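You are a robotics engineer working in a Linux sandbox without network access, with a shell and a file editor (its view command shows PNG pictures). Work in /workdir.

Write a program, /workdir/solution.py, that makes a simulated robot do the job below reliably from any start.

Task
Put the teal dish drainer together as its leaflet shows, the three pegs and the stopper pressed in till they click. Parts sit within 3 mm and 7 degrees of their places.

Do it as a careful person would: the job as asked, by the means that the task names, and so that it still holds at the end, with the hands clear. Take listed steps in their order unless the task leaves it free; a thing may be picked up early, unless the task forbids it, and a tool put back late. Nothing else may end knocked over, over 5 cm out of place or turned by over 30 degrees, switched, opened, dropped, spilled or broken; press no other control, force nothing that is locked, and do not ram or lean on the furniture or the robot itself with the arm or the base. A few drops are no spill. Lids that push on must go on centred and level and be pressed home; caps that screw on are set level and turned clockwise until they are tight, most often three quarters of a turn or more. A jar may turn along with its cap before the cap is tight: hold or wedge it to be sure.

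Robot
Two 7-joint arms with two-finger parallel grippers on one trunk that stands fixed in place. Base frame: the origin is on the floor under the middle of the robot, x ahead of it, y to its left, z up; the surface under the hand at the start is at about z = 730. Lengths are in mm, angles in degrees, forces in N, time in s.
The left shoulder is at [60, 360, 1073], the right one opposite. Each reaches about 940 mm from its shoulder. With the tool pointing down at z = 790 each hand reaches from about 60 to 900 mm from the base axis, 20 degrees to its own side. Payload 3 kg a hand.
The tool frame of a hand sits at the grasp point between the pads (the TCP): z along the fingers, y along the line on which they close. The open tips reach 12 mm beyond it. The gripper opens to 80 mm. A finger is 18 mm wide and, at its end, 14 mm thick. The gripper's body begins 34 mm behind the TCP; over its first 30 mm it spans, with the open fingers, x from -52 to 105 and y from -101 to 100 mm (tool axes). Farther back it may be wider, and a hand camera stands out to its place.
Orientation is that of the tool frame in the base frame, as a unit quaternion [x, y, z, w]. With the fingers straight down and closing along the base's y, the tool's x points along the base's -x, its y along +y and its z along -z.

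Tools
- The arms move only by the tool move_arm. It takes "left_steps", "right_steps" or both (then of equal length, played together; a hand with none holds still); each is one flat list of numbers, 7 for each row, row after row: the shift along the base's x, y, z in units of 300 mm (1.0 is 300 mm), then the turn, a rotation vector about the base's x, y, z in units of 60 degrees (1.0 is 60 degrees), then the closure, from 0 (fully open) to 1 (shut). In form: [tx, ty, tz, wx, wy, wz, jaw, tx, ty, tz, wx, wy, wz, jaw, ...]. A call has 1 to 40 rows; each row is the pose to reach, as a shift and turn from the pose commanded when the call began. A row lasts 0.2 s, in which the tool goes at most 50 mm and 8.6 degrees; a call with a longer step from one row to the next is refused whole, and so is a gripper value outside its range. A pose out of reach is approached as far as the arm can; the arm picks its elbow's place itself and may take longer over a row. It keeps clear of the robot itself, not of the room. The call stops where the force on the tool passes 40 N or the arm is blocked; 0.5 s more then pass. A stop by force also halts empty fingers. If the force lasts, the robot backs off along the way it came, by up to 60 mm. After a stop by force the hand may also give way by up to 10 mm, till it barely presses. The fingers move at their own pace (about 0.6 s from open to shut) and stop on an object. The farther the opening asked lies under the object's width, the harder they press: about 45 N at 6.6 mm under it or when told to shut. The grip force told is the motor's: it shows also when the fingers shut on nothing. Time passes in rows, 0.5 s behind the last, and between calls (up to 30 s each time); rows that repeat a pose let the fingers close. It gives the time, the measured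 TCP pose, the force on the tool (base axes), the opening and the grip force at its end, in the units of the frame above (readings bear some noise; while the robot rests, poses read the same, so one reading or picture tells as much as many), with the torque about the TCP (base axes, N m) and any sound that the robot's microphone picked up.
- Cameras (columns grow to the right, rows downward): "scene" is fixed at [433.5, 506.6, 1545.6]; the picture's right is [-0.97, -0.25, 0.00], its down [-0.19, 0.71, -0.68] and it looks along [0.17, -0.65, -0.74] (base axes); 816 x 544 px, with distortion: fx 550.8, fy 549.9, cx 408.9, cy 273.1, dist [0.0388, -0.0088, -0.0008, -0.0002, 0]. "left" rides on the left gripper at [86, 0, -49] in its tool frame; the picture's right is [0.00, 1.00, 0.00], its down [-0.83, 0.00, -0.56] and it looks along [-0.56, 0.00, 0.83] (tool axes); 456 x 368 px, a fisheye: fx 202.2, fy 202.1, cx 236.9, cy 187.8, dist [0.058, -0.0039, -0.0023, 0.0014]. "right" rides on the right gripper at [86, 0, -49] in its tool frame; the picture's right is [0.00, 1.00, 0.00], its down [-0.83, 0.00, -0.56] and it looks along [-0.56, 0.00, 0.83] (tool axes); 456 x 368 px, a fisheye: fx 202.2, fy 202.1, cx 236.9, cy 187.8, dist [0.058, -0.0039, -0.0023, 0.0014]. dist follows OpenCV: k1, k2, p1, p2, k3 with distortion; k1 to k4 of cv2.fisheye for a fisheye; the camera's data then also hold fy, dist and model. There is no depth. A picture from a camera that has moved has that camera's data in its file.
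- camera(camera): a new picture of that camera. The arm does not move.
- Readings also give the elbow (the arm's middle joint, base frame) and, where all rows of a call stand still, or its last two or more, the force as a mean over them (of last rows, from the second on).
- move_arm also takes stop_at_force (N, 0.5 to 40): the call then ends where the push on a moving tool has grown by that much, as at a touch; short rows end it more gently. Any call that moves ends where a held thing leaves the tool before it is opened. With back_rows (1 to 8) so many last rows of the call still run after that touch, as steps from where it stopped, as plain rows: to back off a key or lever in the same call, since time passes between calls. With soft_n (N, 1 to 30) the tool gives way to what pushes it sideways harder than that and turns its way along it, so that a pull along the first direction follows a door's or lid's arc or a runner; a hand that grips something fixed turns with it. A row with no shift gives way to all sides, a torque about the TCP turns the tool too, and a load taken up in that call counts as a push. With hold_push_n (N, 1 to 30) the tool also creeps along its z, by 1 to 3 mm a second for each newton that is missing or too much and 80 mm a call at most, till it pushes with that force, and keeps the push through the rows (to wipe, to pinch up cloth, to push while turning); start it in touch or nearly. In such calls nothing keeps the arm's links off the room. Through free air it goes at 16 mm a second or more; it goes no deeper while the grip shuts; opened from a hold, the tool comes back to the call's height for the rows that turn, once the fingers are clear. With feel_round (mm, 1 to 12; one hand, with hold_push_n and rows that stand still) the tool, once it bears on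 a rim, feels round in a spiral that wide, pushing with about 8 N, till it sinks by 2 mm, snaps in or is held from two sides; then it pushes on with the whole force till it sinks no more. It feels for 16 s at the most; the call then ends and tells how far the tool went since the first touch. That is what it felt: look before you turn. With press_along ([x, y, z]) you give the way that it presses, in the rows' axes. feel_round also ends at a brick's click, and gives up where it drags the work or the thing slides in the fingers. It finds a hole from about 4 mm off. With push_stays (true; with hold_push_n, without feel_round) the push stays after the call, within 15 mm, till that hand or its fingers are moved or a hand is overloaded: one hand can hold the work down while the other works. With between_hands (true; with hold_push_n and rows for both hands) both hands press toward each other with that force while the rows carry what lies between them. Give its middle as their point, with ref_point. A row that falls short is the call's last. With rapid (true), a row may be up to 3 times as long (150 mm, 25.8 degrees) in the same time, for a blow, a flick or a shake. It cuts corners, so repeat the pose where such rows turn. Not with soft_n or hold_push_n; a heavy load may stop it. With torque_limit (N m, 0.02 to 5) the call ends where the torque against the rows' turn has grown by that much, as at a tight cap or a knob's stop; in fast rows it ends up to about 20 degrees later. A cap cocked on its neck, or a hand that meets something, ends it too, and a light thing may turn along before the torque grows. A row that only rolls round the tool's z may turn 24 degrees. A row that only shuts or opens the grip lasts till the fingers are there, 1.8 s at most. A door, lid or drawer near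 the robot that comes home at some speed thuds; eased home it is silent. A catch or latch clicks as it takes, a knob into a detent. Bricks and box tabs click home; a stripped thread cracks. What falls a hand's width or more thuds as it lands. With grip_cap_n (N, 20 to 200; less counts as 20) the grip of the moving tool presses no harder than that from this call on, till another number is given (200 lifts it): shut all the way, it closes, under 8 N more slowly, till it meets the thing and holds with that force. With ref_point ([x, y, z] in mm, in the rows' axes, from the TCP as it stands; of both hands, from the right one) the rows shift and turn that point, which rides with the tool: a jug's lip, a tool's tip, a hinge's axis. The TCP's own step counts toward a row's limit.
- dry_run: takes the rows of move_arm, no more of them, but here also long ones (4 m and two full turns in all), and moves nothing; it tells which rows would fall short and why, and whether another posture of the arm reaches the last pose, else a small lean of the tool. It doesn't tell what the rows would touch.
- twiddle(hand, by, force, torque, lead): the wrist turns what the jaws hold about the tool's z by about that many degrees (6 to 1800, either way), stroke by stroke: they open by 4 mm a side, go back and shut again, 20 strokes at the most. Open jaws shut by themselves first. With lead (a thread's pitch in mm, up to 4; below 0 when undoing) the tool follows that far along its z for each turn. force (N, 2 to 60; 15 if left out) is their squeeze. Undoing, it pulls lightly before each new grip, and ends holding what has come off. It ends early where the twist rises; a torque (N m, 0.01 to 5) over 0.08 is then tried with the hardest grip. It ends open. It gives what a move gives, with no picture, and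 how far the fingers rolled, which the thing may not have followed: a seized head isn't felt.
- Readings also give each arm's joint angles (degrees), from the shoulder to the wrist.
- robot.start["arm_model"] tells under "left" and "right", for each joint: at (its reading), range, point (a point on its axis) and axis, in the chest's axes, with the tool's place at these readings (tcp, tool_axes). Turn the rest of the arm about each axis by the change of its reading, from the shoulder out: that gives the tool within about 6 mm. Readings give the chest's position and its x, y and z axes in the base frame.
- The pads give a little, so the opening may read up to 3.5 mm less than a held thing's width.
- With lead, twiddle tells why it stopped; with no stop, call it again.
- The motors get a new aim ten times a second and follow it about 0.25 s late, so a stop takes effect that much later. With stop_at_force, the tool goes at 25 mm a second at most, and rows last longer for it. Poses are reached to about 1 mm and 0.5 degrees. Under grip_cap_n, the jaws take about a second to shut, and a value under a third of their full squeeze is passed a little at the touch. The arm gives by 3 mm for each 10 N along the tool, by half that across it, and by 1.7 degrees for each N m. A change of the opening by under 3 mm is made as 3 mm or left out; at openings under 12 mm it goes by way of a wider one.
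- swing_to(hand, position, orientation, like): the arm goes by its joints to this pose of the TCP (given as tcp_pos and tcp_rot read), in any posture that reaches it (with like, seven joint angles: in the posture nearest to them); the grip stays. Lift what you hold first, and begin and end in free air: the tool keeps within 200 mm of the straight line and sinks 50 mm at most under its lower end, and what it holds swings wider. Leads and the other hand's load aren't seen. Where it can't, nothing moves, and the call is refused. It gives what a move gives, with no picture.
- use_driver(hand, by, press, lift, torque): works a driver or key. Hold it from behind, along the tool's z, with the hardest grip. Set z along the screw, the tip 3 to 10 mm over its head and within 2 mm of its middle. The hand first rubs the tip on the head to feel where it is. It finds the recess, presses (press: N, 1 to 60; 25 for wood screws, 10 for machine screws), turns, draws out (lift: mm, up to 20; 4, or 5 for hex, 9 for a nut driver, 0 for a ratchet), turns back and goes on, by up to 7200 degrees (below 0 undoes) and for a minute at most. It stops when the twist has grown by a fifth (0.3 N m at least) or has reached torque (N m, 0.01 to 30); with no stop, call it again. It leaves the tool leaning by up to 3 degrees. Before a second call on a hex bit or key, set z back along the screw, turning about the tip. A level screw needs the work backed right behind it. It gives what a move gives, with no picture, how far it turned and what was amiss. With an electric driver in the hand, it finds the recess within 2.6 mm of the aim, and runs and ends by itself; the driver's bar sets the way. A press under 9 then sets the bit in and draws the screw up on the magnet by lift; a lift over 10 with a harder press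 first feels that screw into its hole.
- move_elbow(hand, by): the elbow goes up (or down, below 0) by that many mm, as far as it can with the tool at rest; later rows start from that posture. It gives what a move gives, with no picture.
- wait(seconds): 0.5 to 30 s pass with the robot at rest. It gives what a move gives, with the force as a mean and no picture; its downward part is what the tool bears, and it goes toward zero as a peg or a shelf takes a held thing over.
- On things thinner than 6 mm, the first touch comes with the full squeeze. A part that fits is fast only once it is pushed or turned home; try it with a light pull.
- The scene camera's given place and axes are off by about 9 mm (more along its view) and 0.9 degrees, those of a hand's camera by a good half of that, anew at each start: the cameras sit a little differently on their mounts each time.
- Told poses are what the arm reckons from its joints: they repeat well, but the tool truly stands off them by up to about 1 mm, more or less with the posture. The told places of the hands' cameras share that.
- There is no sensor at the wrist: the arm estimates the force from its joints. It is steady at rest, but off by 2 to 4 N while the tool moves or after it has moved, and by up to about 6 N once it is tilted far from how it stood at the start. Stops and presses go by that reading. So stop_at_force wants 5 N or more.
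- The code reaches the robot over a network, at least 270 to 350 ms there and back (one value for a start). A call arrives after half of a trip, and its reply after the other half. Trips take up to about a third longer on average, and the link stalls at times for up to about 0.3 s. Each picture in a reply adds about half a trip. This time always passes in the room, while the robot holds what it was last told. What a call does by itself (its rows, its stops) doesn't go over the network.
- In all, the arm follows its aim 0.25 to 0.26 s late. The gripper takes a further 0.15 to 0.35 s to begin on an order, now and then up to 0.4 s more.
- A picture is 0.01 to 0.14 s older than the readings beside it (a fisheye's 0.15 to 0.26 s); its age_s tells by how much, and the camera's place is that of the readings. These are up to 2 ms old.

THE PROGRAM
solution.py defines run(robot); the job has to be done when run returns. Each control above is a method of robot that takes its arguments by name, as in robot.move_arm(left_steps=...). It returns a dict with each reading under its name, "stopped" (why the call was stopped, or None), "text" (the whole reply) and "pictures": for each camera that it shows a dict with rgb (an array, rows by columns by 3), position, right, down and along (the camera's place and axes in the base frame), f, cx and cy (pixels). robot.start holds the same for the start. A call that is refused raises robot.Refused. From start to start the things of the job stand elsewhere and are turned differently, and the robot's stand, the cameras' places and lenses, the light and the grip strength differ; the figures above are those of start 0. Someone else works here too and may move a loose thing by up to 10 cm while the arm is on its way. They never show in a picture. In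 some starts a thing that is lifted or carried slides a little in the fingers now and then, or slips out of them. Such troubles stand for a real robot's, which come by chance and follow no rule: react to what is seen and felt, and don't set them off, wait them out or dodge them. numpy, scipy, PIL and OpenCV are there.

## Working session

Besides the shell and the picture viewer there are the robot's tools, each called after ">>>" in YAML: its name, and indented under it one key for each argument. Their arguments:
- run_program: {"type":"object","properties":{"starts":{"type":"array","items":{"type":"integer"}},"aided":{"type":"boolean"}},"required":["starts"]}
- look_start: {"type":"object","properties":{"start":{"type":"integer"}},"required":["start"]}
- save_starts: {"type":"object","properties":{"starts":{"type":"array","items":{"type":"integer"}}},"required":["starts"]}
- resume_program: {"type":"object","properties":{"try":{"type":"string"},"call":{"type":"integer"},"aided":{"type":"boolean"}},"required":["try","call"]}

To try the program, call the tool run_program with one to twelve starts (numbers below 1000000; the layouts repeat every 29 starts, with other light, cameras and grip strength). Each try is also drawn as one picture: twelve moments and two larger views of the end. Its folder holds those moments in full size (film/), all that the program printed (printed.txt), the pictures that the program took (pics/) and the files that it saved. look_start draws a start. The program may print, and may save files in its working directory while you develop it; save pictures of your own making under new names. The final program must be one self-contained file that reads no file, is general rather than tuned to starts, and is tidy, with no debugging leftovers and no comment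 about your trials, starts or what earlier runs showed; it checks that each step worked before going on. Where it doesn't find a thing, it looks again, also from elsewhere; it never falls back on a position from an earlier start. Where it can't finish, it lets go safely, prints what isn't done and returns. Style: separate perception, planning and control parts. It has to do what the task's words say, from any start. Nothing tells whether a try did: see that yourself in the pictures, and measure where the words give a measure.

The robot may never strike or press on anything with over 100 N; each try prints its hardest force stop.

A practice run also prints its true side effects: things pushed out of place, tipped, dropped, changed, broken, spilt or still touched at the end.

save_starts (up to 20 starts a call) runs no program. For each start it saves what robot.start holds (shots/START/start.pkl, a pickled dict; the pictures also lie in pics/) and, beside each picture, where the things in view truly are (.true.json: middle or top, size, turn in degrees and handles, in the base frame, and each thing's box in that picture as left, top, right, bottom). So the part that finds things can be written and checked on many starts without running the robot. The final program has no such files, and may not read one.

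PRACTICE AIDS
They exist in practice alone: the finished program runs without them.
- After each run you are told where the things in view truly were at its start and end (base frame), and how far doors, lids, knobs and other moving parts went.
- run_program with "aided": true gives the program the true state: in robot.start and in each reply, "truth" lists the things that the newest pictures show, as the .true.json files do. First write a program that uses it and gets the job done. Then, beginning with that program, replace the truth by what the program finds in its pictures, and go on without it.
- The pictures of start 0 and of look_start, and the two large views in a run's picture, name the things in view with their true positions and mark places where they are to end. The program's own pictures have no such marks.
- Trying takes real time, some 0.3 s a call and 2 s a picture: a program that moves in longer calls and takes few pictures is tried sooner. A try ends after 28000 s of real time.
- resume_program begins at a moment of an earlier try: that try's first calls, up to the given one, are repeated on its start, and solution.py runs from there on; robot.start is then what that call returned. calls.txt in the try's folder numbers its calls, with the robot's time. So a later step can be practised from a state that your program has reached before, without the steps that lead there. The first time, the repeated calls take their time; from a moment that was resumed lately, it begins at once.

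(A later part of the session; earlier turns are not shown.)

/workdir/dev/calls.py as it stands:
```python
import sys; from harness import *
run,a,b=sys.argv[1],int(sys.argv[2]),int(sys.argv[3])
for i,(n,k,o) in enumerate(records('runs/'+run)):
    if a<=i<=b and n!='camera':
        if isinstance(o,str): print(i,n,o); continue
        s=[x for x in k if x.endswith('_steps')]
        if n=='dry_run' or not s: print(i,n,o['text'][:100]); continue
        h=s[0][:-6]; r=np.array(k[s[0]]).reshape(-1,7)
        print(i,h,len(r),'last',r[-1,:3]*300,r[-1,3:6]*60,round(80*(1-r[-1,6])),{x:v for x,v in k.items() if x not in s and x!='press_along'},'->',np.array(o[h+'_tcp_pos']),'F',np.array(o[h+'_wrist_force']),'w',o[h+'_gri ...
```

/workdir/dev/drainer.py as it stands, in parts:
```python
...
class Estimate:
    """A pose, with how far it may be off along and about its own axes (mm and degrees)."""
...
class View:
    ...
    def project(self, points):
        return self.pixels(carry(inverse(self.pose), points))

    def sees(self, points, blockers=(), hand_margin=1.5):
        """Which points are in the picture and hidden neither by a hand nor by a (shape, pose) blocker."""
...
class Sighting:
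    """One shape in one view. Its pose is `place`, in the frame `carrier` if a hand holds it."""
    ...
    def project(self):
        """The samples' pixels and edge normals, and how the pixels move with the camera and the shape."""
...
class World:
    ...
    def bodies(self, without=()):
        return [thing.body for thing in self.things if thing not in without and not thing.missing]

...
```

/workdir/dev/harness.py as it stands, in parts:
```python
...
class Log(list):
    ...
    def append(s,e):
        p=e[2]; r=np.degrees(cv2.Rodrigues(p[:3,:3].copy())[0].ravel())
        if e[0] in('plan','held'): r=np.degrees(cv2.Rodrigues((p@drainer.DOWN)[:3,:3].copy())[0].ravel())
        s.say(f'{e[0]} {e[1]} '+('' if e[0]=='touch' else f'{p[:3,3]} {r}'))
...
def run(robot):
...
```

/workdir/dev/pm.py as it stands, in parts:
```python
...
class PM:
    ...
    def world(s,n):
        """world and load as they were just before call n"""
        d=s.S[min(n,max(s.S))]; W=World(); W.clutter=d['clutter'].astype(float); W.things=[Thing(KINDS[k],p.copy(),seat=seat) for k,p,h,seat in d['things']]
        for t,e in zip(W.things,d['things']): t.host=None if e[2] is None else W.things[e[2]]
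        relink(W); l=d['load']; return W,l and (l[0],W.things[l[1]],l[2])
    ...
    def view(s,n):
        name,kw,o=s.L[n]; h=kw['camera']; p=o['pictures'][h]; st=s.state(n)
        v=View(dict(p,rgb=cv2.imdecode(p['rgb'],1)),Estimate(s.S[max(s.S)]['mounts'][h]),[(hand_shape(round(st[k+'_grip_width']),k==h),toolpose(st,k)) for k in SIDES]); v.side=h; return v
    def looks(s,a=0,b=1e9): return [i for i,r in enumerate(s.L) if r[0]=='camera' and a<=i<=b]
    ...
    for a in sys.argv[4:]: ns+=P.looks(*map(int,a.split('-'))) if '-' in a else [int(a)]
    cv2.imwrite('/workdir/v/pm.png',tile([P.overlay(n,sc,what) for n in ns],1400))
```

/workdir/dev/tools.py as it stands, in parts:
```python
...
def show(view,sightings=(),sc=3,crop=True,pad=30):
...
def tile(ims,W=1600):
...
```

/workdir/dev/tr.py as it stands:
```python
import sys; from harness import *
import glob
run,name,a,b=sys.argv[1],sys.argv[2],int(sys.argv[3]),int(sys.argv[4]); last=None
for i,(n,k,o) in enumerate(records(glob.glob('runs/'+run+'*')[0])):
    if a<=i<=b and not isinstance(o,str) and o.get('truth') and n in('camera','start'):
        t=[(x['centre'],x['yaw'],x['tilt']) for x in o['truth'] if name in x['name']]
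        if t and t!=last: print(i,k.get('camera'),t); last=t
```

>>> run_program:
  starts: [151,116,117,120,121,125,132,134,138]
  aided: true

```text
start 151: the program ran to its end; ended at 1225 s after 489 calls; force stops 0; side effects: none; picture: runs/023_start151/film.png
truly, at the start (base frame, mm): drainer base middle [597.0, -158.0, 740.0], turned -98.0 degrees; bamboo rail middle [841.0, -85.0, 739.0], turned -96.0 degrees; bamboo rail middle [902.0, -119.0, 739.0], turned -89.0 degrees; plate divider middle [541.0, 148.0, 778.0], turned -61.0 degrees; plate divider middle [575.0, 168.0, 778.0], turned -61.0 degrees; plate divider middle [610.0, 187.0, 778.0], turned -61.0 degrees; plate divider middle [645.0, 207.0, 778.0], turned -61.0 degrees; plate divider middle [680.0, 227.0, 778.0], turned -61.0 degrees; cutlery cup middle [588.0, -371.0, 772.0], turned 95.0 degrees; cup partition middle [849.0, -301.0, 786.0], turned -88.0 degrees; brush pot middle [724.0, -445.0, 760.0], turned -78.0 degrees; glass peg middle [776.0, -190.0, 783.0], turned -86.0 degrees; glass peg middle [779.0, -235.0, 783.0], turned -86.0 degrees; glass peg middle [783.0, -280.0, 783.0], turned -86.0 degrees; drain stopper middle [882.0, -376.0, 739.0], turned 2.0 degrees; divider block middle [610.0, 187.0, 741.0], turned -61.0 degrees
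truly, at the end (base frame, mm): drainer base middle [598.0, -158.0, 740.0], turned -98.0 degrees; bamboo rail middle [676.0, -117.0, 746.0], turned -98.0 degrees; bamboo rail middle [597.0, -106.0, 746.0], turned -99.0 degrees; plate divider middle [633.0, -139.0, 781.0], turned -8.0 degrees; plate divider middle [629.0, -167.0, 781.0], turned -8.0 degrees; plate divider middle [637.0, -111.0, 781.0], turned -8.0 degrees; plate divider middle [641.0, -83.0, 781.0], turned -8.0 degrees; plate divider middle [645.0, -56.0, 781.0], turned -8.0 degrees; cutlery cup middle [641.0, -265.0, 779.0], turned 82.0 degrees; cup partition middle [641.0, -265.0, 791.0], turned -98.0 degrees; brush pot middle [566.0, -254.0, 767.0], turned -71.0 degrees; glass peg middle [528.0, -180.0, 785.0], turned -83.0 degrees; glass peg middle [538.0, -109.0, 785.0], turned -83.0 degrees; glass peg middle [548.0, -38.0, 785.0], turned -83.0 degrees; drain stopper middle [508.0, -258.0, 746.0], turned -90.0 degrees; valve cover middle [620.0, -555.0, 749.0], turned -90.0 degrees
489 1224s The drainer is together.

start 116: the program ran to its end; ended at 1595 s after 641 calls; force stops 1, the hardest at 40 N; side effects: none; picture: runs/023_start116/film.png
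truly, at the start (base frame, mm): drainer base middle [490.0, -154.0, 740.0], turned -55.0 degrees; bamboo rail middle [799.0, -100.0, 739.0], turned -84.0 degrees; bamboo rail middle [719.0, -16.0, 739.0], turned -112.0 degrees; plate divider middle [520.0, 169.0, 778.0], turned -71.0 degrees; plate divider middle [558.0, 182.0, 778.0], turned -71.0 degrees; plate divider middle [596.0, 194.0, 778.0], turned -71.0 degrees; plate divider middle [634.0, 207.0, 778.0], turned -71.0 degrees; plate divider middle [672.0, 220.0, 778.0], turned -71.0 degrees; cutlery cup middle [516.0, -424.0, 772.0], turned 114.0 degrees; cup partition middle [765.0, -402.0, 786.0], turned -91.0 degrees; brush pot middle [616.0, -432.0, 760.0], turned 104.0 degrees; glass peg middle [730.0, -203.0, 783.0], turned -88.0 degrees; glass peg middle [731.0, -248.0, 783.0], turned -88.0 degrees; glass peg middle [733.0, -293.0, 783.0], turned -88.0 degrees; drain stopper middle [718.0, -478.0, 739.0], turned 29.0 degrees; divider block middle [596.0, 194.0, 741.0], turned -71.0 degrees
truly, at the end (base frame, mm): drainer base middle [490.0, -154.0, 740.0], turned -55.0 degrees; bamboo rail middle [454.0, -116.0, 746.0], turned -56.0 degrees; bamboo rail middle [520.0, -70.0, 746.0], turned -56.0 degrees; plate divider middle [519.0, -139.0, 781.0], turned -145.0 degrees; plate divider middle [503.0, -116.0, 781.0], turned -145.0 degrees; plate divider middle [487.0, -93.0, 781.0], turned -145.0 degrees; plate divider middle [472.0, -70.0, 781.0], turned -145.0 degrees; plate divider middle [456.0, -46.0, 781.0], turned -145.0 degrees; cutlery cup middle [596.0, -202.0, 779.0], turned 125.0 degrees; cup partition middle [596.0, -201.0, 791.0], turned -55.0 degrees; brush pot middle [532.0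, -245.0, 767.0], turned 48.0 degrees; glass peg middle [372.0, -99.0, 785.0], turned -85.0 degrees; glass peg middle [413.0, -158.0, 785.0], turned -86.0 degrees; glass peg middle [454.0, -218.0, 785.0], turned -86.0 degrees; drain stopper middle [493.0, -288.0, 746.0], turned 20.0 degrees; valve cover middle [570.0, -555.0, 749.0], turned -90.0 degrees
54 146s Looking again, as it was dropped for a test.
211 538s Looking again, as it was dropped for a test.
262 680s Looking again, as the fingers did not close on the divider.
641 1595s The drainer is together.

start 117: the program ran to its end; ended at 1348 s after 492 calls; force stops 0; side effects: none; picture: runs/023_start117/film.png
truly, at the start (base frame, mm): drainer base middle [557.0, 32.0, 740.0], turned -87.0 degrees; bamboo rail middle [750.0, 372.0, 739.0], turned 91.0 degrees; bamboo rail middle [748.0, 27.0, 739.0], turned -56.0 degrees; plate divider middle [541.0, 277.0, 778.0], turned -58.0 degrees; plate divider middle [575.0, 298.0, 778.0], turned -58.0 degrees; plate divider middle [609.0, 319.0, 778.0], turned -58.0 degrees; plate divider middle [643.0, 340.0, 778.0], turned -58.0 degrees; plate divider middle [677.0, 361.0, 778.0], turned -58.0 degrees; cutlery cup middle [422.0, -186.0, 772.0], turned 120.0 degrees; cup partition middle [785.0, -256.0, 786.0], turned -77.0 degrees; brush pot middle [625.0, -343.0, 760.0], turned 45.0 degrees; glass peg middle [776.0, -91.0, 783.0], turned -81.0 degrees; glass peg middle [783.0, -135.0, 783.0], turned -81.0 degrees; glass peg middle [790.0, -179.0, 783.0], turned -81.0 degrees; drain stopper middle [599.0, -183.0, 739.0], turned -151.0 degrees; divider block middle [609.0, 319.0, 741.0], turned -58.0 degrees
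truly, at the end (base frame, mm): drainer base middle [557.0, 32.0, 740.0], turned -87.0 degrees; bamboo rail middle [626.0, 87.0, 746.0], turned -87.0 degrees; bamboo rail middle [679.0, 73.0, 740.0], turned -82.0 degrees; plate divider middle [541.0, 277.0, 778.0], turned -58.0 degrees; plate divider middle [575.0, 298.0, 778.0], turned -58.0 degrees; plate divider middle [609.0, 319.0, 778.0], turned -58.0 degrees; plate divider middle [643.0, 340.0, 778.0], turned -58.0 degrees; plate divider middle [677.0, 361.0, 778.0], turned -58.0 degrees; cutlery cup middle [422.0, -186.0, 772.0], turned 120.0 degrees; cup partition middle [785.0, -256.0, 786.0], turned -77.0 degrees; brush pot middle [625.0, -343.0, 760.0], turned 45.0 degrees; glass peg middle [776.0, -91.0, 783.0], turned -81.0 degrees; glass peg middle [783.0, -135.0, 783.0], turned -81.0 degrees; glass peg middle [790.0, -179.0, 783.0], turned -81.0 degrees; drain stopper middle [489.0, -84.0, 746.0], turned -147.0 degrees; valve cover middle [570.0, -455.0, 749.0], turned -90.0 degrees
94 242s Looking again, as it was dropped for a test.
165 437s Looking again, as the rail is not where it was.
208 535s Looking again, as no hand can get at the rail.
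248 649s Looking again, as no hand can get at the rail.
289 765s Looking again, as no hand can get at the rail.
330 884s Looking again, as no hand can get at the rail.
370 1000s Looking again, as no hand can get at the rail.
411 1117s Looking again, as no hand can get at the rail.
452 1233s Looking again, as no hand can get at the rail.
492 1348s Looking again, as no hand can get at the rail.
492 1348s Not built in: rail, divider, divider, divider, divider, divider, peg, peg, peg, brush pot, cutlery cup, partition

start 120: the program ran to its end; ended at 1583 s after 652 calls; force stops 0; side effects: none; picture: runs/023_start120/film.png
truly, at the start (base frame, mm): drainer base middle [584.0, -72.0, 740.0], turned -170.0 degrees; bamboo rail middle [786.0, -4.0, 739.0], turned -94.0 degrees; bamboo rail middle [839.0, 40.0, 739.0], turned -82.0 degrees; plate divider middle [550.0, 172.0, 778.0], turned -83.0 degrees; plate divider middle [590.0, 177.0, 778.0], turned -83.0 degrees; plate divider middle [629.0, 182.0, 778.0], turned -83.0 degrees; plate divider middle [669.0, 187.0, 778.0], turned -83.0 degrees; plate divider middle [709.0, 192.0, 778.0], turned -83.0 degrees; cutlery cup middle [588.0, -365.0, 772.0], turned 82.0 degrees; cup partition middle [731.0, -323.0, 786.0], turned -54.0 degrees; brush pot middle [507.0, -261.0, 760.0], turned 28.0 degrees; glass peg middle [829.0, -207.0, 783.0], turned -100.0 degrees; glass peg middle [822.0, -252.0, 783.0], turned -100.0 degrees; glass peg middle [814.0, -296.0, 783.0], turned -100.0 degrees; drain stopper middle [764.0, -408.0, 739.0], turned -121.0 degrees; divider block middle [629.0, 182.0, 741.0], turned -83.0 degrees
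truly, at the end (base frame, mm): drainer base middle [584.0, -72.0, 740.0], turned -170.0 degrees; bamboo rail middle [648.0, -134.0, 746.0], turned -170.0 degrees; bamboo rail middle [634.0, -55.0, 746.0], turned -170.0 degrees; plate divider middle [668.0, -90.0, 781.0], turned -79.0 degrees; plate divider middle [586.0, -104.0, 781.0], turned -79.0 degrees; plate divider middle [614.0, -99.0, 782.0], turned -79.0 degrees; plate divider middle [641.0, -95.0, 782.0], turned -79.0 degrees; plate divider middle [696.0, -85.0, 781.0], turned -79.0 degrees; cutlery cup middle [495.0, -148.0, 779.0], turned 10.0 degrees; cup partition middle [494.0, -148.0, 791.0], turned 10.0 degrees; brush pot middle [482.0, -73.0, 767.0], turned 23.0 degrees; glass peg middle [540.0, -13.0, 785.0], turned -94.0 degrees; glass peg middle [611.0, 0.0, 785.0], turned -94.0 degrees; glass peg middle [682.0, 13.0, 785.0], turned -95.0 degrees; drain stopper middle [460.0, -20.0, 746.0], turned -125.0 degrees; valve cover middle [570.0, -555.0, 749.0], turned -90.0 degrees
183 453s Looking again, as it was dropped for a test.
486 1169s Looking again, as it was dropped for a test.
530 1260s Looking again, as no hand can get at the partition.
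652 1583s The drainer is together.

start 121: the program ran to its end; ended at 1209 s after 446 calls; force stops 0; side effects: none; picture: runs/023_start121/film.png
truly, at the start (base frame, mm): drainer base middle [639.0, 15.0, 740.0], turned -90.0 degrees; bamboo rail middle [804.0, 92.0, 739.0], turned 73.0 degrees; bamboo rail middle [815.0, 346.0, 739.0], turned -96.0 degrees; plate divider middle [548.0, 320.0, 778.0], turned -112.0 degrees; plate divider middle [585.0, 305.0, 778.0], turned -112.0 degrees; plate divider middle [622.0, 289.0, 778.0], turned -112.0 degrees; plate divider middle [659.0, 274.0, 778.0], turned -112.0 degrees; plate divider middle [696.0, 259.0, 778.0], turned -112.0 degrees; cutlery cup middle [488.0, -258.0, 772.0], turned 129.0 degrees; cup partition middle [798.0, -283.0, 786.0], turned -58.0 degrees; brush pot middle [683.0, -270.0, 760.0], turned -81.0 degrees; glass peg middle [798.0, -60.0, 783.0], turned -94.0 degrees; glass peg middle [795.0, -105.0, 783.0], turned -94.0 degrees; glass peg middle [792.0, -150.0, 783.0], turned -94.0 degrees; drain stopper middle [452.0, 48.0, 739.0], turned -22.0 degrees; divider block middle [622.0, 289.0, 741.0], turned -112.0 degrees
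truly, at the end (base frame, mm): drainer base middle [639.0, 15.0, 740.0], turned -90.0 degrees; bamboo rail middle [804.0, 92.0, 739.0], turned 73.0 degrees; bamboo rail middle [815.0, 346.0, 739.0], turned -96.0 degrees; plate divider middle [548.0, 320.0, 778.0], turned -112.0 degrees; plate divider middle [585.0, 305.0, 778.0], turned -112.0 degrees; plate divider middle [622.0, 289.0, 778.0], turned -112.0 degrees; plate divider middle [659.0, 274.0, 778.0], turned -112.0 degrees; plate divider middle [696.0, 259.0, 778.0], turned -112.0 degrees; cutlery cup middle [488.0, -258.0, 772.0], turned 129.0 degrees; cup partition middle [798.0, -283.0, 786.0], turned -58.0 degrees; brush pot middle [683.0, -270.0, 760.0], turned -81.0 degrees; glass peg middle [798.0, -60.0, 783.0], turned -94.0 degrees; glass peg middle [795.0, -105.0, 783.0], turned -94.0 degrees; glass peg middle [792.0, -150.0, 783.0], turned -94.0 degrees; drain stopper middle [551.0, -29.0, 748.0], turned -96.0 degrees; valve cover middle [570.0, -455.0, 749.0], turned -90.0 degrees
59 151s Looking again, as it was dropped for a test.
107 287s Looking again, as the stopper is not where it was.
150 378s Looking again, as no stopper is to be seen.
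196 532s Looking again, as the stopper is not where it was.
239 624s Looking again, as no hand can get at the stopper.
280 742s Looking again, as no stopper is to be seen.
322 861s Looking again, as no hand can get at the stopper.
363 978s Looking again, as no stopper is to be seen.
404 1094s Looking again, as no stopper is to be seen.
446 1209s Looking again, as no hand can get at the stopper.
446 1209s Not built in: stopper, rail, rail, divider, divider, divider, divider, divider, peg, peg, peg, brush pot, cutlery cup, partition

start 125: the program ran to its end; ended at 1764 s after 683 calls; force stops 0; side effects: none; picture: runs/023_start125/film.png
truly, at the start (base frame, mm): drainer base middle [595.0, 39.0, 740.0], turned -100.0 degrees; bamboo rail middle [777.0, 63.0, 739.0], turned -103.0 degrees; bamboo rail middle [845.0, 119.0, 739.0], turned -96.0 degrees; plate divider middle [655.0, 304.0, 778.0], turned -92.0 degrees; plate divider middle [695.0, 302.0, 778.0], turned -92.0 degrees; plate divider middle [735.0, 301.0, 778.0], turned -92.0 degrees; plate divider middle [775.0, 299.0, 778.0], turned -92.0 degrees; plate divider middle [815.0, 297.0, 778.0], turned -92.0 degrees; cutlery cup middle [575.0, -201.0, 772.0], turned -100.0 degrees; cup partition middle [740.0, -276.0, 786.0], turned -79.0 degrees; brush pot middle [736.0, -185.0, 760.0], turned 158.0 degrees; glass peg middle [820.0, -75.0, 783.0], turned -78.0 degrees; glass peg middle [830.0, -119.0, 783.0], turned -78.0 degrees; glass peg middle [840.0, -163.0, 783.0], turned -78.0 degrees; drain stopper middle [485.0, -227.0, 739.0], turned -114.0 degrees; slotted block middle [740.0, -276.0, 743.0], turned -79.0 degrees
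truly, at the end (base frame, mm): drainer base middle [595.0, 39.0, 740.0], turned -100.0 degrees; bamboo rail middle [675.0, 79.0, 746.0], turned -100.0 degrees; bamboo rail middle [596.0, 92.0, 746.0], turned -100.0 degrees; plate divider middle [646.0, 141.0, 782.0], turned -10.0 degrees; plate divider middle [641.0, 112.0, 782.0], turned -10.0 degrees; plate divider middle [636.0, 85.0, 782.0], turned -10.0 degrees; plate divider middle [631.0, 58.0, 782.0], turned -10.0 degrees; plate divider middle [615.0, -23.0, 754.0], turned -12.0 degrees; cutlery cup middle [575.0, -201.0, 772.0], turned -100.0 degrees; cup partition middle [740.0, -276.0, 786.0], turned -79.0 degrees; brush pot middle [736.0, -185.0, 760.0], turned 158.0 degrees; glass peg middle [820.0, -75.0, 783.0], turned -78.0 degrees; glass peg middle [830.0, -119.0, 783.0], turned -78.0 degrees; glass peg middle [840.0, -163.0, 783.0], turned -78.0 degrees; drain stopper middle [503.0, -58.0, 746.0], turned -100.0 degrees; valve cover middle [570.0, -455.0, 749.0], turned -90.0 degrees
46 127s Looking again, as the stopper is not where it was.
99 275s Looking again, as a part slipped out of the right hand.
336 846s Looking again, as it was dropped for a test.
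388 987s Looking again, as the fingers did not close on the divider.
432 1081s Looking again, as no hand can get at the divider.
482 1244s Looking again, as the fingers did not close on the divider.
534 1388s Looking again, as the fingers did not close on the divider.
587 1530s Looking again, as the fingers did not close on the divider.
640 1671s Looking again, as the fingers did not close on the divider.
683 1763s Looking again, as no hand can get at the divider.
683 1763s Not built in: divider, peg, peg, peg, brush pot, cutlery cup, partition

start 132: the program ran to its end; ended at 1933 s after 726 calls; force stops 1, the hardest at 40 N; side effects: none; picture: runs/023_start132/film.png
truly, at the start (base frame, mm): drainer base middle [529.0, -32.0, 740.0], turned 171.0 degrees; bamboo rail middle [773.0, 61.0, 739.0], turned -85.0 degrees; bamboo rail middle [843.0, 37.0, 739.0], turned -85.0 degrees; plate divider middle [460.0, 226.0, 778.0], turned -75.0 degrees; plate divider middle [499.0, 237.0, 778.0], turned -75.0 degrees; plate divider middle [538.0, 247.0, 778.0], turned -75.0 degrees; plate divider middle [576.0, 258.0, 778.0], turned -75.0 degrees; plate divider middle [615.0, 269.0, 778.0], turned -75.0 degrees; cutlery cup middle [635.0, -296.0, 772.0], turned 16.0 degrees; cup partition middle [809.0, -309.0, 786.0], turned -110.0 degrees; brush pot middle [708.0, -399.0, 760.0], turned 8.0 degrees; glass peg middle [801.0, -125.0, 783.0], turned -107.0 degrees; glass peg middle [788.0, -168.0, 783.0], turned -107.0 degrees; glass peg middle [775.0, -211.0, 783.0], turned -107.0 degrees; drain stopper middle [793.0, -67.0, 739.0], turned 154.0 degrees; divider block middle [538.0, 247.0, 741.0], turned -75.0 degrees
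truly, at the end (base frame, mm): drainer base middle [529.0, -31.0, 740.0], turned 170.0 degrees; bamboo rail middle [569.0, -111.0, 746.0], turned -9.0 degrees; bamboo rail middle [582.0, -32.0, 746.0], turned -10.0 degrees; plate divider middle [520.0, -62.0, 782.0], turned -100.0 degrees; plate divider middle [548.0, -67.0, 782.0], turned -100.0 degrees; plate divider middle [576.0, -71.0, 782.0], turned -100.0 degrees; plate divider middle [603.0, -76.0, 782.0], turned -100.0 degrees; plate divider middle [631.0, -81.0, 781.0], turned -100.0 degrees; cutlery cup middle [635.0, -296.0, 772.0], turned 16.0 degrees; cup partition middle [809.0, -309.0, 786.0], turned -110.0 degrees; brush pot middle [708.0, -399.0, 760.0], turned 8.0 degrees; glass peg middle [475.0, 68.0, 744.0], turned 74.0 degrees; glass peg middle [580.0, 27.0, 785.0], turned -114.0 degrees; glass peg middle [651.0, 15.0, 785.0], turned -115.0 degrees; drain stopper middle [431.0, 60.0, 746.0], turned 162.0 degrees; valve cover middle [570.0, -505.0, 749.0], turned -90.0 degrees
130 346s Looking again, as it was dropped for a test.
393 991s Looking again, as it was dropped for a test.
437 1090s Looking again, as no hand can get at the peg.
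475 1207s Looking again, as no hand can get at the peg.
516 1326s Looking again, as no hand can get at the peg.
566 1492s Looking again, as the fingers did not close on the peg.
606 1582s Looking again, as no hand can get at the peg.
647 1701s Looking again, as no hand can get at the peg.
688 1818s Looking again, as no hand can get at the peg.
726 1933s Looking again, as no hand can get at the peg.
726 1933s Not built in: peg, brush pot, cutlery cup, partition

start 134: the program ran to its end; ended at 1929 s after 741 calls; force stops 0; side effects: none; picture: runs/023_start134/film.png
truly, at the start (base frame, mm): drainer base middle [556.0, -128.0, 740.0], turned 173.0 degrees; bamboo rail middle [793.0, 58.0, 739.0], turned 94.0 degrees; bamboo rail middle [846.0, -68.0, 739.0], turned -88.0 degrees; plate divider middle [510.0, 112.0, 778.0], turned -103.0 degrees; plate divider middle [549.0, 103.0, 778.0], turned -103.0 degrees; plate divider middle [588.0, 94.0, 778.0], turned -103.0 degrees; plate divider middle [627.0, 85.0, 778.0], turned -103.0 degrees; plate divider middle [666.0, 76.0, 778.0], turned -103.0 degrees; cutlery cup middle [457.0, -338.0, 772.0], turned -169.0 degrees; cup partition middle [751.0, -372.0, 786.0], turned -81.0 degrees; brush pot middle [618.0, -328.0, 760.0], turned 176.0 degrees; glass peg middle [782.0, -205.0, 783.0], turned -60.0 degrees; glass peg middle [805.0, -244.0, 783.0], turned -60.0 degrees; glass peg middle [827.0, -283.0, 783.0], turned -60.0 degrees; drain stopper middle [678.0, -374.0, 739.0], turned -24.0 degrees; divider block middle [588.0, 94.0, 741.0], turned -103.0 degrees
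truly, at the end (base frame, mm): drainer base middle [557.0, -128.0, 740.0], turned 173.0 degrees; bamboo rail middle [599.0, -206.0, 746.0], turned 173.0 degrees; bamboo rail middle [609.0, -126.0, 746.0], turned -7.0 degrees; plate divider middle [659.0, -174.0, 781.0], turned -97.0 degrees; plate divider middle [605.0, -166.0, 782.0], turned -97.0 degrees; plate divider middle [632.0, -170.0, 782.0], turned -97.0 degrees; plate divider middle [576.0, -163.0, 782.0], turned -97.0 degrees; plate divider middle [548.0, -159.0, 782.0], turned -97.0 degrees; cutlery cup middle [457.0, -338.0, 772.0], turned -169.0 degrees; cup partition middle [751.0, -372.0, 786.0], turned -81.0 degrees; brush pot middle [687.0, -327.0, 753.0], turned -89.0 degrees; glass peg middle [604.0, -67.0, 785.0], turned -51.0 degrees; glass peg middle [676.0, -76.0, 785.0], turned -68.0 degrees; glass peg middle [533.0, -59.0, 785.0], turned -67.0 degrees; drain stopper middle [455.0, -41.0, 746.0], turned 29.0 degrees; valve cover middle [570.0, -555.0, 749.0], turned -90.0 degrees
198 496s Looking again, as it was dropped for a test.
420 1040s Looking again, as a part slipped out of the right hand.
461 1131s Looking again, as no brush pot is to be seen.
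501 1248s Looking again, as no brush pot is to be seen.
542 1362s Looking again, as no brush pot is to be seen.
581 1474s Looking again, as no brush pot is to be seen.
621 1588s Looking again, as no brush pot is to be seen.
662 1702s Looking again, as no brush pot is to be seen.
701 1815s Looking again, as no brush pot is to be seen.
741 1929s Looking again, as no brush pot is to be seen.
741 1929s Not built in: brush pot, cutlery cup, partition

start 138: the program ran to its end; ended at 1704 s after 668 calls; force stops 0; side effects: none; picture: runs/023_start138/film.png
truly, at the start (base frame, mm): drainer base middle [625.0, -36.0, 740.0], turned -87.0 degrees; bamboo rail middle [778.0, 65.0, 739.0], turned -84.0 degrees; bamboo rail middle [838.0, 55.0, 739.0], turned 81.0 degrees; plate divider middle [455.0, 208.0, 778.0], turned -77.0 degrees; plate divider middle [494.0, 217.0, 778.0], turned -77.0 degrees; plate divider middle [533.0, 225.0, 778.0], turned -77.0 degrees; plate divider middle [572.0, 234.0, 778.0], turned -77.0 degrees; plate divider middle [611.0, 243.0, 778.0], turned -77.0 degrees; cutlery cup middle [501.0, -320.0, 772.0], turned -170.0 degrees; cup partition middle [711.0, -331.0, 786.0], turned -92.0 degrees; brush pot middle [675.0, -423.0, 760.0], turned -169.0 degrees; glass peg middle [843.0, -142.0, 783.0], turned -93.0 degrees; glass peg middle [840.0, -187.0, 783.0], turned -93.0 degrees; glass peg middle [838.0, -231.0, 783.0], turned -93.0 degrees; drain stopper middle [731.0, -237.0, 739.0], turned -102.0 degrees; divider block middle [533.0, 225.0, 741.0], turned -77.0 degrees
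truly, at the end (base frame, mm): drainer base middle [626.0, -36.0, 740.0], turned -87.0 degrees; bamboo rail middle [695.0, 20.0, 746.0], turned -87.0 degrees; bamboo rail middle [615.0, 15.0, 746.0], turned 93.0 degrees; plate divider middle [657.0, -39.0, 782.0], turned 3.0 degrees; plate divider middle [656.0, -11.0, 782.0], turned 3.0 degrees; plate divider middle [655.0, 18.0, 782.0], turned 3.0 degrees; plate divider middle [654.0, 45.0, 782.0], turned 4.0 degrees; plate divider middle [652.0, 74.0, 782.0], turned 3.0 degrees; cutlery cup middle [501.0, -320.0, 772.0], turned -170.0 degrees; cup partition middle [711.0, -331.0, 786.0], turned -92.0 degrees; brush pot middle [675.0, -423.0, 760.0], turned -169.0 degrees; glass peg middle [843.0, -142.0, 783.0], turned -93.0 degrees; glass peg middle [840.0, -187.0, 783.0], turned -93.0 degrees; glass peg middle [800.0, -134.0, 737.0], turned -158.0 degrees; drain stopper middle [558.0, -152.0, 746.0], turned -98.0 degrees; valve cover middle [570.0, -505.0, 749.0], turned -90.0 degrees
285 674s Looking again, as it was dropped for a test.
330 771s Looking again, as no hand can get at the peg.
371 885s Looking again, as no hand can get at the peg.
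413 999s Looking again, as no hand can get at the peg.
454 1114s Looking again, as no hand can get at the peg.
495 1228s Looking again, as no hand can get at the peg.
537 1344s Looking again, as no hand can get at the peg.
578 1458s Looking again, as no hand can get at the peg.
624 1612s Looking again, as the peg is not where it was.
668 1704s Looking again, as no hand can get at the peg.
668 1704s Not built in: peg, peg, peg, brush pot, cutlery cup, partition
```

```bash
cd /workdir; for s in 116 117 120 121 125 132 134 138; do echo == $s; grep -E "NOTE (find|DROP|meet)|PRINT|RESCUE|STOP" runs/023_start$s/dbg.txt | sed 's/Looking again, as//; s/  */ /g; s/NOTE //; s/PRINT//' | cut -c1-135 | head -13; done
```

```text
== 116
 54 146s DROPPED stopper at [ 582.4 -364.2 881. ]
 54 146s  it was dropped for a test.
 211 538s DROPPED divider at [563.3 86. 926.3]
 211 538s  it was dropped for a test.
 253 631s find divider [0.71, 0.2, 0.22, 0.2, 0.17, 0.21] [604.6 30.8 733.1] [ 23.5 -114.9 -114.2]
 255 631s plan ('RESCUE', 'right', (-0.6)) [-40. 9.5 3.4] [-69.5 -69.5 -69.1]
 261 677s STOP stopped in row 1 (right hand): the force on the tool passed its limit at 40 N (the readings are from after the stop); th
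 262 680s  the fingers did not close on the divider.
 303 770s find divider [0.7, 0.48, 0.22, 0.2, 0.19, 0.22] [604.6 30.5 733.1] [ 23.9 -115. -114.2]
 305 770s plan ('RESCUE', 'right', (-0.6)) [-40. 9.5 3.4] [-69.6 -69.6 -69.1]
 318 830s meet 0.77 [0.5 0.6 1.5] [-0.5 0.2 0.3]
 641 1595s  The drainer is together.
== 117
 94 242s DROPPED rail at [627.2 87. 875.7]
 94 242s  it was dropped for a test.
 138 341s find rail [0.51, 0.49, 0.39, 0.54, 0.67, 0.72] [750.5 372. 731.3] [ 0.8 0.1 -88.4]
 165 437s  the rail is not where it was.
 208 535s find rail [0.73, 0.57, 0.44, 0.49, 0.47, 0.42] [671.6 71.9 739.5] [64.5 73.9 76.3]
 208 535s  no hand can get at the rail.
 248 649s find rail [0.75, 0.33, 0.7, 0.58, 0.59, 0.49] [670.8 71.8 740. ] [66.3 76.2 74.5]
 248 649s  no hand can get at the rail.
 289 765s find rail [0.69, 0.51, 0.53, 0.64, 0.29, 0.59] [670.9 71.8 740.2] [64.6 74.2 75.8]
 289 765s  no hand can get at the rail.
 330 884s find rail [0.79, 0.56, 0.48, 0.52, 0.46, 0.35] [671.7 71.8 739.9] [63.6 72.7 77.1]
 330 884s  no hand can get at the rail.
 370 1000s find rail [0.74, 0.53, 0.44, 0.48, 0.56, 0.67] [670.8 72. 740. ] [66.8 76.7 74.3]
== 120
 183 453s DROPPED divider at [666.5 -90.7 924.9]
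 183 453s  it was dropped for a test.
 226 546s find divider [0.75, 0.26, 0.22, 0.23, 0.25, 0.22] [606.8 -87.3 758.6] [67.6 72.5 71.5]
 228 546s plan ('RESCUE', 'left', (-0.1)) [-40. 9.5 3.4] [-69.6 -69.6 -69.1]
 242 607s meet 0.76 [-0.9 0.8 -0. ] [-0.1 -0.5 -0.2]
 486 1169s DROPPED partition at [ 588.6 -217.4 932. ]
 486 1169s  it was dropped for a test.
 530 1260s find partition [0.55, 0.65, 0.59, 0.33, 0.3, 0.23] [ 709.8 -133.4 753. ] [ 17.5 -126.1 -123.9]
 530 1260s  no hand can get at the partition.
 570 1374s find partition [0.61, 0.54, 0.57, 0.34, 0.35, 0.79] [ 601.4 -243.2 735.4] [ 33.8 100.7 126.6]
 572 1374s plan ('RESCUE', 'right', (-1.0)) [ 0. 10.8 24.1] [-61.2 -61.2 -74.1]
 585 1433s meet 0.86 [0.8 0.3 0.4] [ 0.1 -0.5 -0.1]
 652 1583s  The drainer is together.
== 121
 59 151s DROPPED stopper at [565.4 -97.1 881.1]
 59 151s  it was dropped for a test.
 103 248s find stopper [0.55, 0.43, 0.58, 0.57, 0.64, 0.52] [ 665.1 -454.2 728.5] [-25.6 -1.7 1.7]
 107 287s  the stopper is not where it was.
 150 378s find stopper [0.51, 0.39, 0.52, 0.48, 0.48, 0.46] [ 664.7 -451.7 734. ] [13.1 1.9 0. ]
 150 378s  no stopper is to be seen.
 192 494s find stopper [0.62, 0.5, 0.44, 0.45, 0.48, 0.55] [550. -31.6 735.9] [-1.9 0.3 -0. ]
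 196 532s  the stopper is not where it was.
 239 624s find stopper [0.47, 0.54, 0.57, 0.73, 0.58, 0.48] [564.5 -97.3 743.6] [175.5 3.7 -4. ]
 239 624s  no hand can get at the stopper.
 280 742s find stopper [0.54, 0.37, 0.51, 0.55, 0.56, 0.49] [ 878.3 -149.9 761.8] [-170.8 2.4 -40.3]
 280 742s  no stopper is to be seen.
 322 861s find stopper [0.52, 0.57, 0.63, 0.41, 0.56, 0.54] [ 667.5 -455.9 729.4] [-30.4 -11.9 1.4]
== 125
 46 127s  the stopper is not where it was.
 99 275s STOP stopped in row 22 (right hand): the held thing left the tool; the commanded pose is now the measured one
 99 275s  a part slipped out of the right hand.
 143 369s find stopper [0.75, 0.75, 0.77, 0.56, 0.55, 0.51] [501.3 -58.9 738.6] [ -3.8 -0.2 -100.2]
 336 846s DROPPED divider at [625. 27.9 925.9]
 336 846s  it was dropped for a test.
 379 938s find divider [0.68, 0.68, 0.46, 0.23, 0.43, 0.42] [622.5 17.1 760.9] [ 99. -10.2 -8.9]
 381 938s plan ('RESCUE', 'left', (0.1)) [-40. 0. 3.5] [-65.1 -65.1 -71.9]
 388 987s  the fingers did not close on the divider.
 432 1081s find divider [0.74, 0.68, 0.68, 0.3, 0.26, 0.24] [929.8 -85. 816.3] [ 115.3 -112.3 -26. ]
 432 1081s  no hand can get at the divider.
 473 1195s find divider [0.77, 0.76, 0.43, 0.26, 0.24, 0.49] [622.5 17.1 760.9] [ 98.9 -10.1 -9. ]
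 475 1195s plan ('RESCUE', 'left', (-0.7)) [-40. 0. 3.5] [-65. -65. -71.9]
== 132
 130 346s DROPPED rail at [697.5 36.4 862. ]
 130 346s  it was dropped for a test.
 393 991s DROPPED peg at [508.5 39.5 924.3]
 393 991s  it was dropped for a test.
 437 1090s find peg [0.6, 0.58, 0.69, 0.52, 0.31, 0.55] [ 889.9 -145.7 736.2] [88.4 -0.8 -0.8]
 437 1090s  no hand can get at the peg.
 475 1207s find peg [0.52, 0.51, 0.76, 0.26, 0.44, 0.27] [887.4 86. 737.9] [ 0. -125.6 -128.9]
 475 1207s  no hand can get at the peg.
 516 1326s find peg [0.71, 0.52, 0.63, 0.29, 0.3, 0.4] [ 975.8 -591.6 731.4] [67.6 69.1 70.9]
 516 1326s  no hand can get at the peg.
 557 1444s find peg [0.6, 0.55, 0.61, 0.47, 0.58, 0.51] [516.3 48.9 757.3] [ 62.4 -93.1 -79.5]
 559 1444s plan ('RESCUE', 'left', (-2.2)) [ 0. 8.9 23.6] [-75.8 75.8 64.8]
 565 1489s STOP stopped in row 1 (left hand): the force on the tool passed its limit at 40 N (the readings are from after the stop); th
== 134
 198 496s DROPPED divider at [560.9 49.4 924.9]
 198 496s  it was dropped for a test.
 242 590s find divider [0.23, 0.23, 0.72, 0.26, 0.3, 0.23] [597.1 36.8 755.5] [92.3 0.4 1. ]
 244 590s plan ('RESCUE', 'left', (-0.2)) [-40. 8.3 5.4] [-59.8 -59.8 -74.8]
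 257 648s meet 0.68 [ 0.2 -2.4 0.5] [-1. -0.8 -6.5]
 420 1040s STOP stopped in row 5 (right hand): the held thing left the tool; the commanded pose is now the measured one
 420 1040s  a part slipped out of the right hand.
 461 1131s find brush pot [0.24, 0.25, 0.35, 0.33, 0.36, 0.32] [ 592.9 -580.6 748.4] [7.3 4.7 0.1]
 461 1131s  no brush pot is to be seen.
 501 1248s find brush pot [0.27, 0.24, 0.48, 0.38, 0.36, 0.31] [ 680.5 -161.5 749.4] [106.5 -6.8 -4.6]
 501 1248s  no brush pot is to be seen.
 542 1362s find brush pot [0.4, 0.28, 0.28, 0.42, 0.42, 0.39] [ 670.9 -216.4 745.7] [ 9.1 117.7 127.2]
 542 1362s  no brush pot is to be seen.
== 138
 285 674s DROPPED peg at [ 797.3 -188.3 923.8]
 285 674s  it was dropped for a test.
 330 771s find peg [0.73, 0.73, 0.27, 0.25, 0.54, 0.54] [ 816.5 -176.5 738. ] [ 21.9 -116.6 -114.8]
 330 771s  no hand can get at the peg.
 371 885s find peg [0.65, 0.65, 0.86, 0.65, 0.24, 0.47] [ 960.8 -233.4 739.3] [67.8 64.7 69.1]
 371 885s  no hand can get at the peg.
 413 999s find peg [0.62, 0.61, 0.62, 0.24, 0.5, 0.25] [ 816.8 -176.5 737.8] [ 22.1 -116.4 -114.8]
 413 999s  no hand can get at the peg.
 454 1114s find peg [0.74, 0.5, 0.73, 0.27, 0.25, 0.21] [ 817.2 -176.6 737.3] [ 22.3 -115.6 -115.1]
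 454 1114s  no hand can get at the peg.
 495 1228s find peg [0.64, 0.67, 0.64, 0.84, 0.3, 0.26] [ 964.5 -234.9 741. ] [68.4 67.7 69.6]
 495 1228s  no hand can get at the peg.
 537 1344s find peg [0.37, 0.6, 0.31, 0.6, 0.29, 0.23] [ 816.5 -176.4 737.9] [ 21.9 -117.2 -114.5]
```

```bash
cd /workdir && cat > dev/zoom.py <<'E'
"""zoom.py RUN:a-b:x,y,z ... -> the closest views of a point between calls a and b, with the model overlaid (o) or not"""
from pm import *
rows=[]
for arg in sys.argv[1:]:
    run,rng,pt,*opt=arg.split(':'); P=PM(run); a,b=map(int,rng.split('-')); p=np.array([list(map(float,pt.split(',')))]); W,_=P.world(b+1)
    V=[(n,P.view(n)) for n in P.looks(a,b)]; V=sorted([(n,v) for n,v in V if v.sees(p)[0]],key=lambda e:np.linalg.norm(e[1].eye-p[0]))
    for n,v in V[:4]:
        d=np.linalg.norm(v.eye-p[0]); sc=d/202*1.7; S=[Sighting(v,t.kind.shape,Estimate(t.pose),W.bodies([t])) for t in W.things if t.stray] if opt else []
        im=show(v,S,sc,False)[::-1,::-1]; q=((v.project(p)[0]+.5)*sc).astype(int); im=cv2.copyMakeBorder(im,150,150,150,150,0)[q[1]:q[1]+300,q[0]:q[0]+300][::-1,::-1].copy()
        cv2.putText(im,f'{run[-3:]} {n}{v.side[0]}',(2,14),0,.5,(0,255,255),1); rows.append(im)
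    rows+=[np.zeros((300,300,3),np.uint8)]*(-len(rows)%4)
cv2.imwrite('v/pm.png',tile(rows,1200))
E
./py dev/zoom.py 023_start117:166-207:679,73,740:o 023_start121:60-103:551,-29,748:o 023_start125:337-378:615,-23,754:o
```

```text
(no output)
```

View /workdir/v/pm.png

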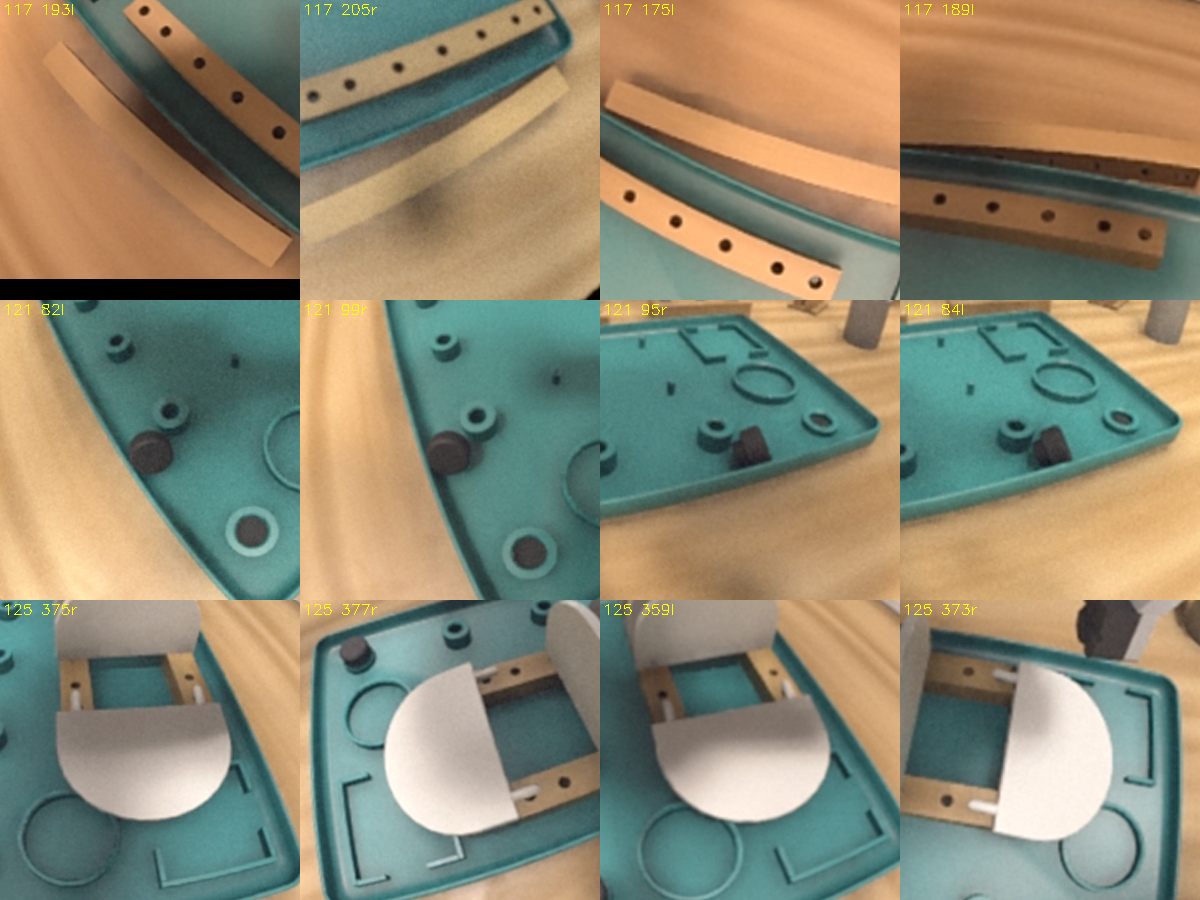

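```bash
cd /workdir && ./py dev/tr.py 023_start134 "pot" 410 741 | awk 'NR<14 || NR%12==0' | cut -c1-80; grep -E "plan.*brush" runs/023_start134/dbg.txt; ./py dev/calls.py 023_start134 417 421 | cut -c1-200; ./py dev/tr.py 023_start132 "peg" 393 726 | cut -c1-160 | head -12; ./py dev/zoom.py 023_start134:663-701:687,-327,753 023_start132:394-436:475,68,744 023_start138:286-329:800,-134,737
```

```text
415 right [([618.0, -328.0, 760.0], 176.0, 0)]
423 left [([687.0, -327.0, 753.0], -89.0, 90)]
 412  1022s plan ('brush pot', 'right', (2.5)) [ 0.  0. 44.] [ 0. -0. 15.]
417 right 9 last [  0.1   0.  -38.5] [ 0.2  0.  -0.1] 68 {'stop_at_force': 7.0} -> [ 618.9 -327.7  773.7] F [0.3 0.3 1.4] w 67.7  
418 right 5 last [0. 0. 0.] [0. 0. 0.] 0 {} -> [ 618.9 -327.8  773.7] F [0.4 0.3 1.4] w 44.6  
419 right 5 last [ 0.  0. 26.] [0. 0. 0.] 0 {} -> [ 618.4 -327.3  799.4] F [ 0.9 -0.1 -0.7] w 44.6  
420 right 5 last [ 0.  0. 90.] [0. 0. 0.] 0 {} -> [ 618.  -328.3  889.2] F [ 1.  -0.3  0.1] w 24.3  stopped in row 5 (right hand): the held thing left the tool;
421 right 10 last [-168.  -101.7  160.8] [ -0.5  -0.1 -15.1] 0 {} -> [ 449.8 -429.7 1050. ] F [-0.7  1.3  0.1] w 0.0  
396 left [([473.0, 66.0, 750.0], -172.0, 99), ([579.0, 27.0, 785.0], -114.0, 0), ([650.0, 15.0, 785.0], -115.0, 0)]
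412 right [([473.0, 66.0, 750.0], -172.0, 99), ([579.0, 27.0, 785.0], -114.0, 0), ([650.0, 15.0, 785.0], -115.0, 0), ([788.0, -168.0, 740.0], -107.0, 0)]
416 left [([473.0, 66.0, 750.0], -172.0, 99), ([579.0, 27.0, 785.0], -114.0, 0), ([650.0, 15.0, 785.0], -115.0, 0)]
432 right [([473.0, 66.0, 750.0], -172.0, 99), ([579.0, 27.0, 785.0], -114.0, 0), ([650.0, 15.0, 785.0], -115.0, 0), ([788.0, -168.0, 740.0], -107.0, 0)]
439 left [([473.0, 66.0, 750.0], -172.0, 99), ([579.0, 27.0, 785.0], -114.0, 0), ([650.0, 15.0, 785.0], -115.0, 0)]
448 right [([473.0, 66.0, 750.0], -172.0, 99), ([579.0, 27.0, 785.0], -114.0, 0), ([650.0, 15.0, 785.0], -115.0, 0), ([788.0, -168.0, 740.0], -107.0, 0)]
450 right [([473.0, 66.0, 750.0], -172.0, 99), ([579.0, 27.0, 785.0], -114.0, 0), ([650.0, 15.0, 785.0], -115.0, 0)]
454 right [([473.0, 66.0, 750.0], -172.0, 99), ([579.0, 27.0, 785.0], -114.0, 0), ([650.0, 15.0, 785.0], -115.0, 0), ([788.0, -168.0, 740.0], -107.0, 0)]
457 left [([473.0, 66.0, 750.0], -172.0, 99), ([579.0, 27.0, 785.0], -114.0, 0), ([650.0, 15.0, 785.0], -115.0, 0)]
471 right [([473.0, 66.0, 750.0], -172.0, 99), ([579.0, 27.0, 785.0], -114.0, 0), ([650.0, 15.0, 785.0], -115.0, 0), ([788.0, -168.0, 740.0], -107.0, 0)]
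477 left [([473.0, 66.0, 750.0], -172.0, 99), ([579.0, 27.0, 785.0], -114.0, 0), ([650.0, 15.0, 785.0], -115.0, 0)]
492 right [([473.0, 66.0, 750.0], -172.0, 99), ([579.0, 27.0, 785.0], -114.0, 0), ([650.0, 15.0, 785.0], -115.0, 0), ([788.0, -168.0, 740.0], -107.0, 0)]
```

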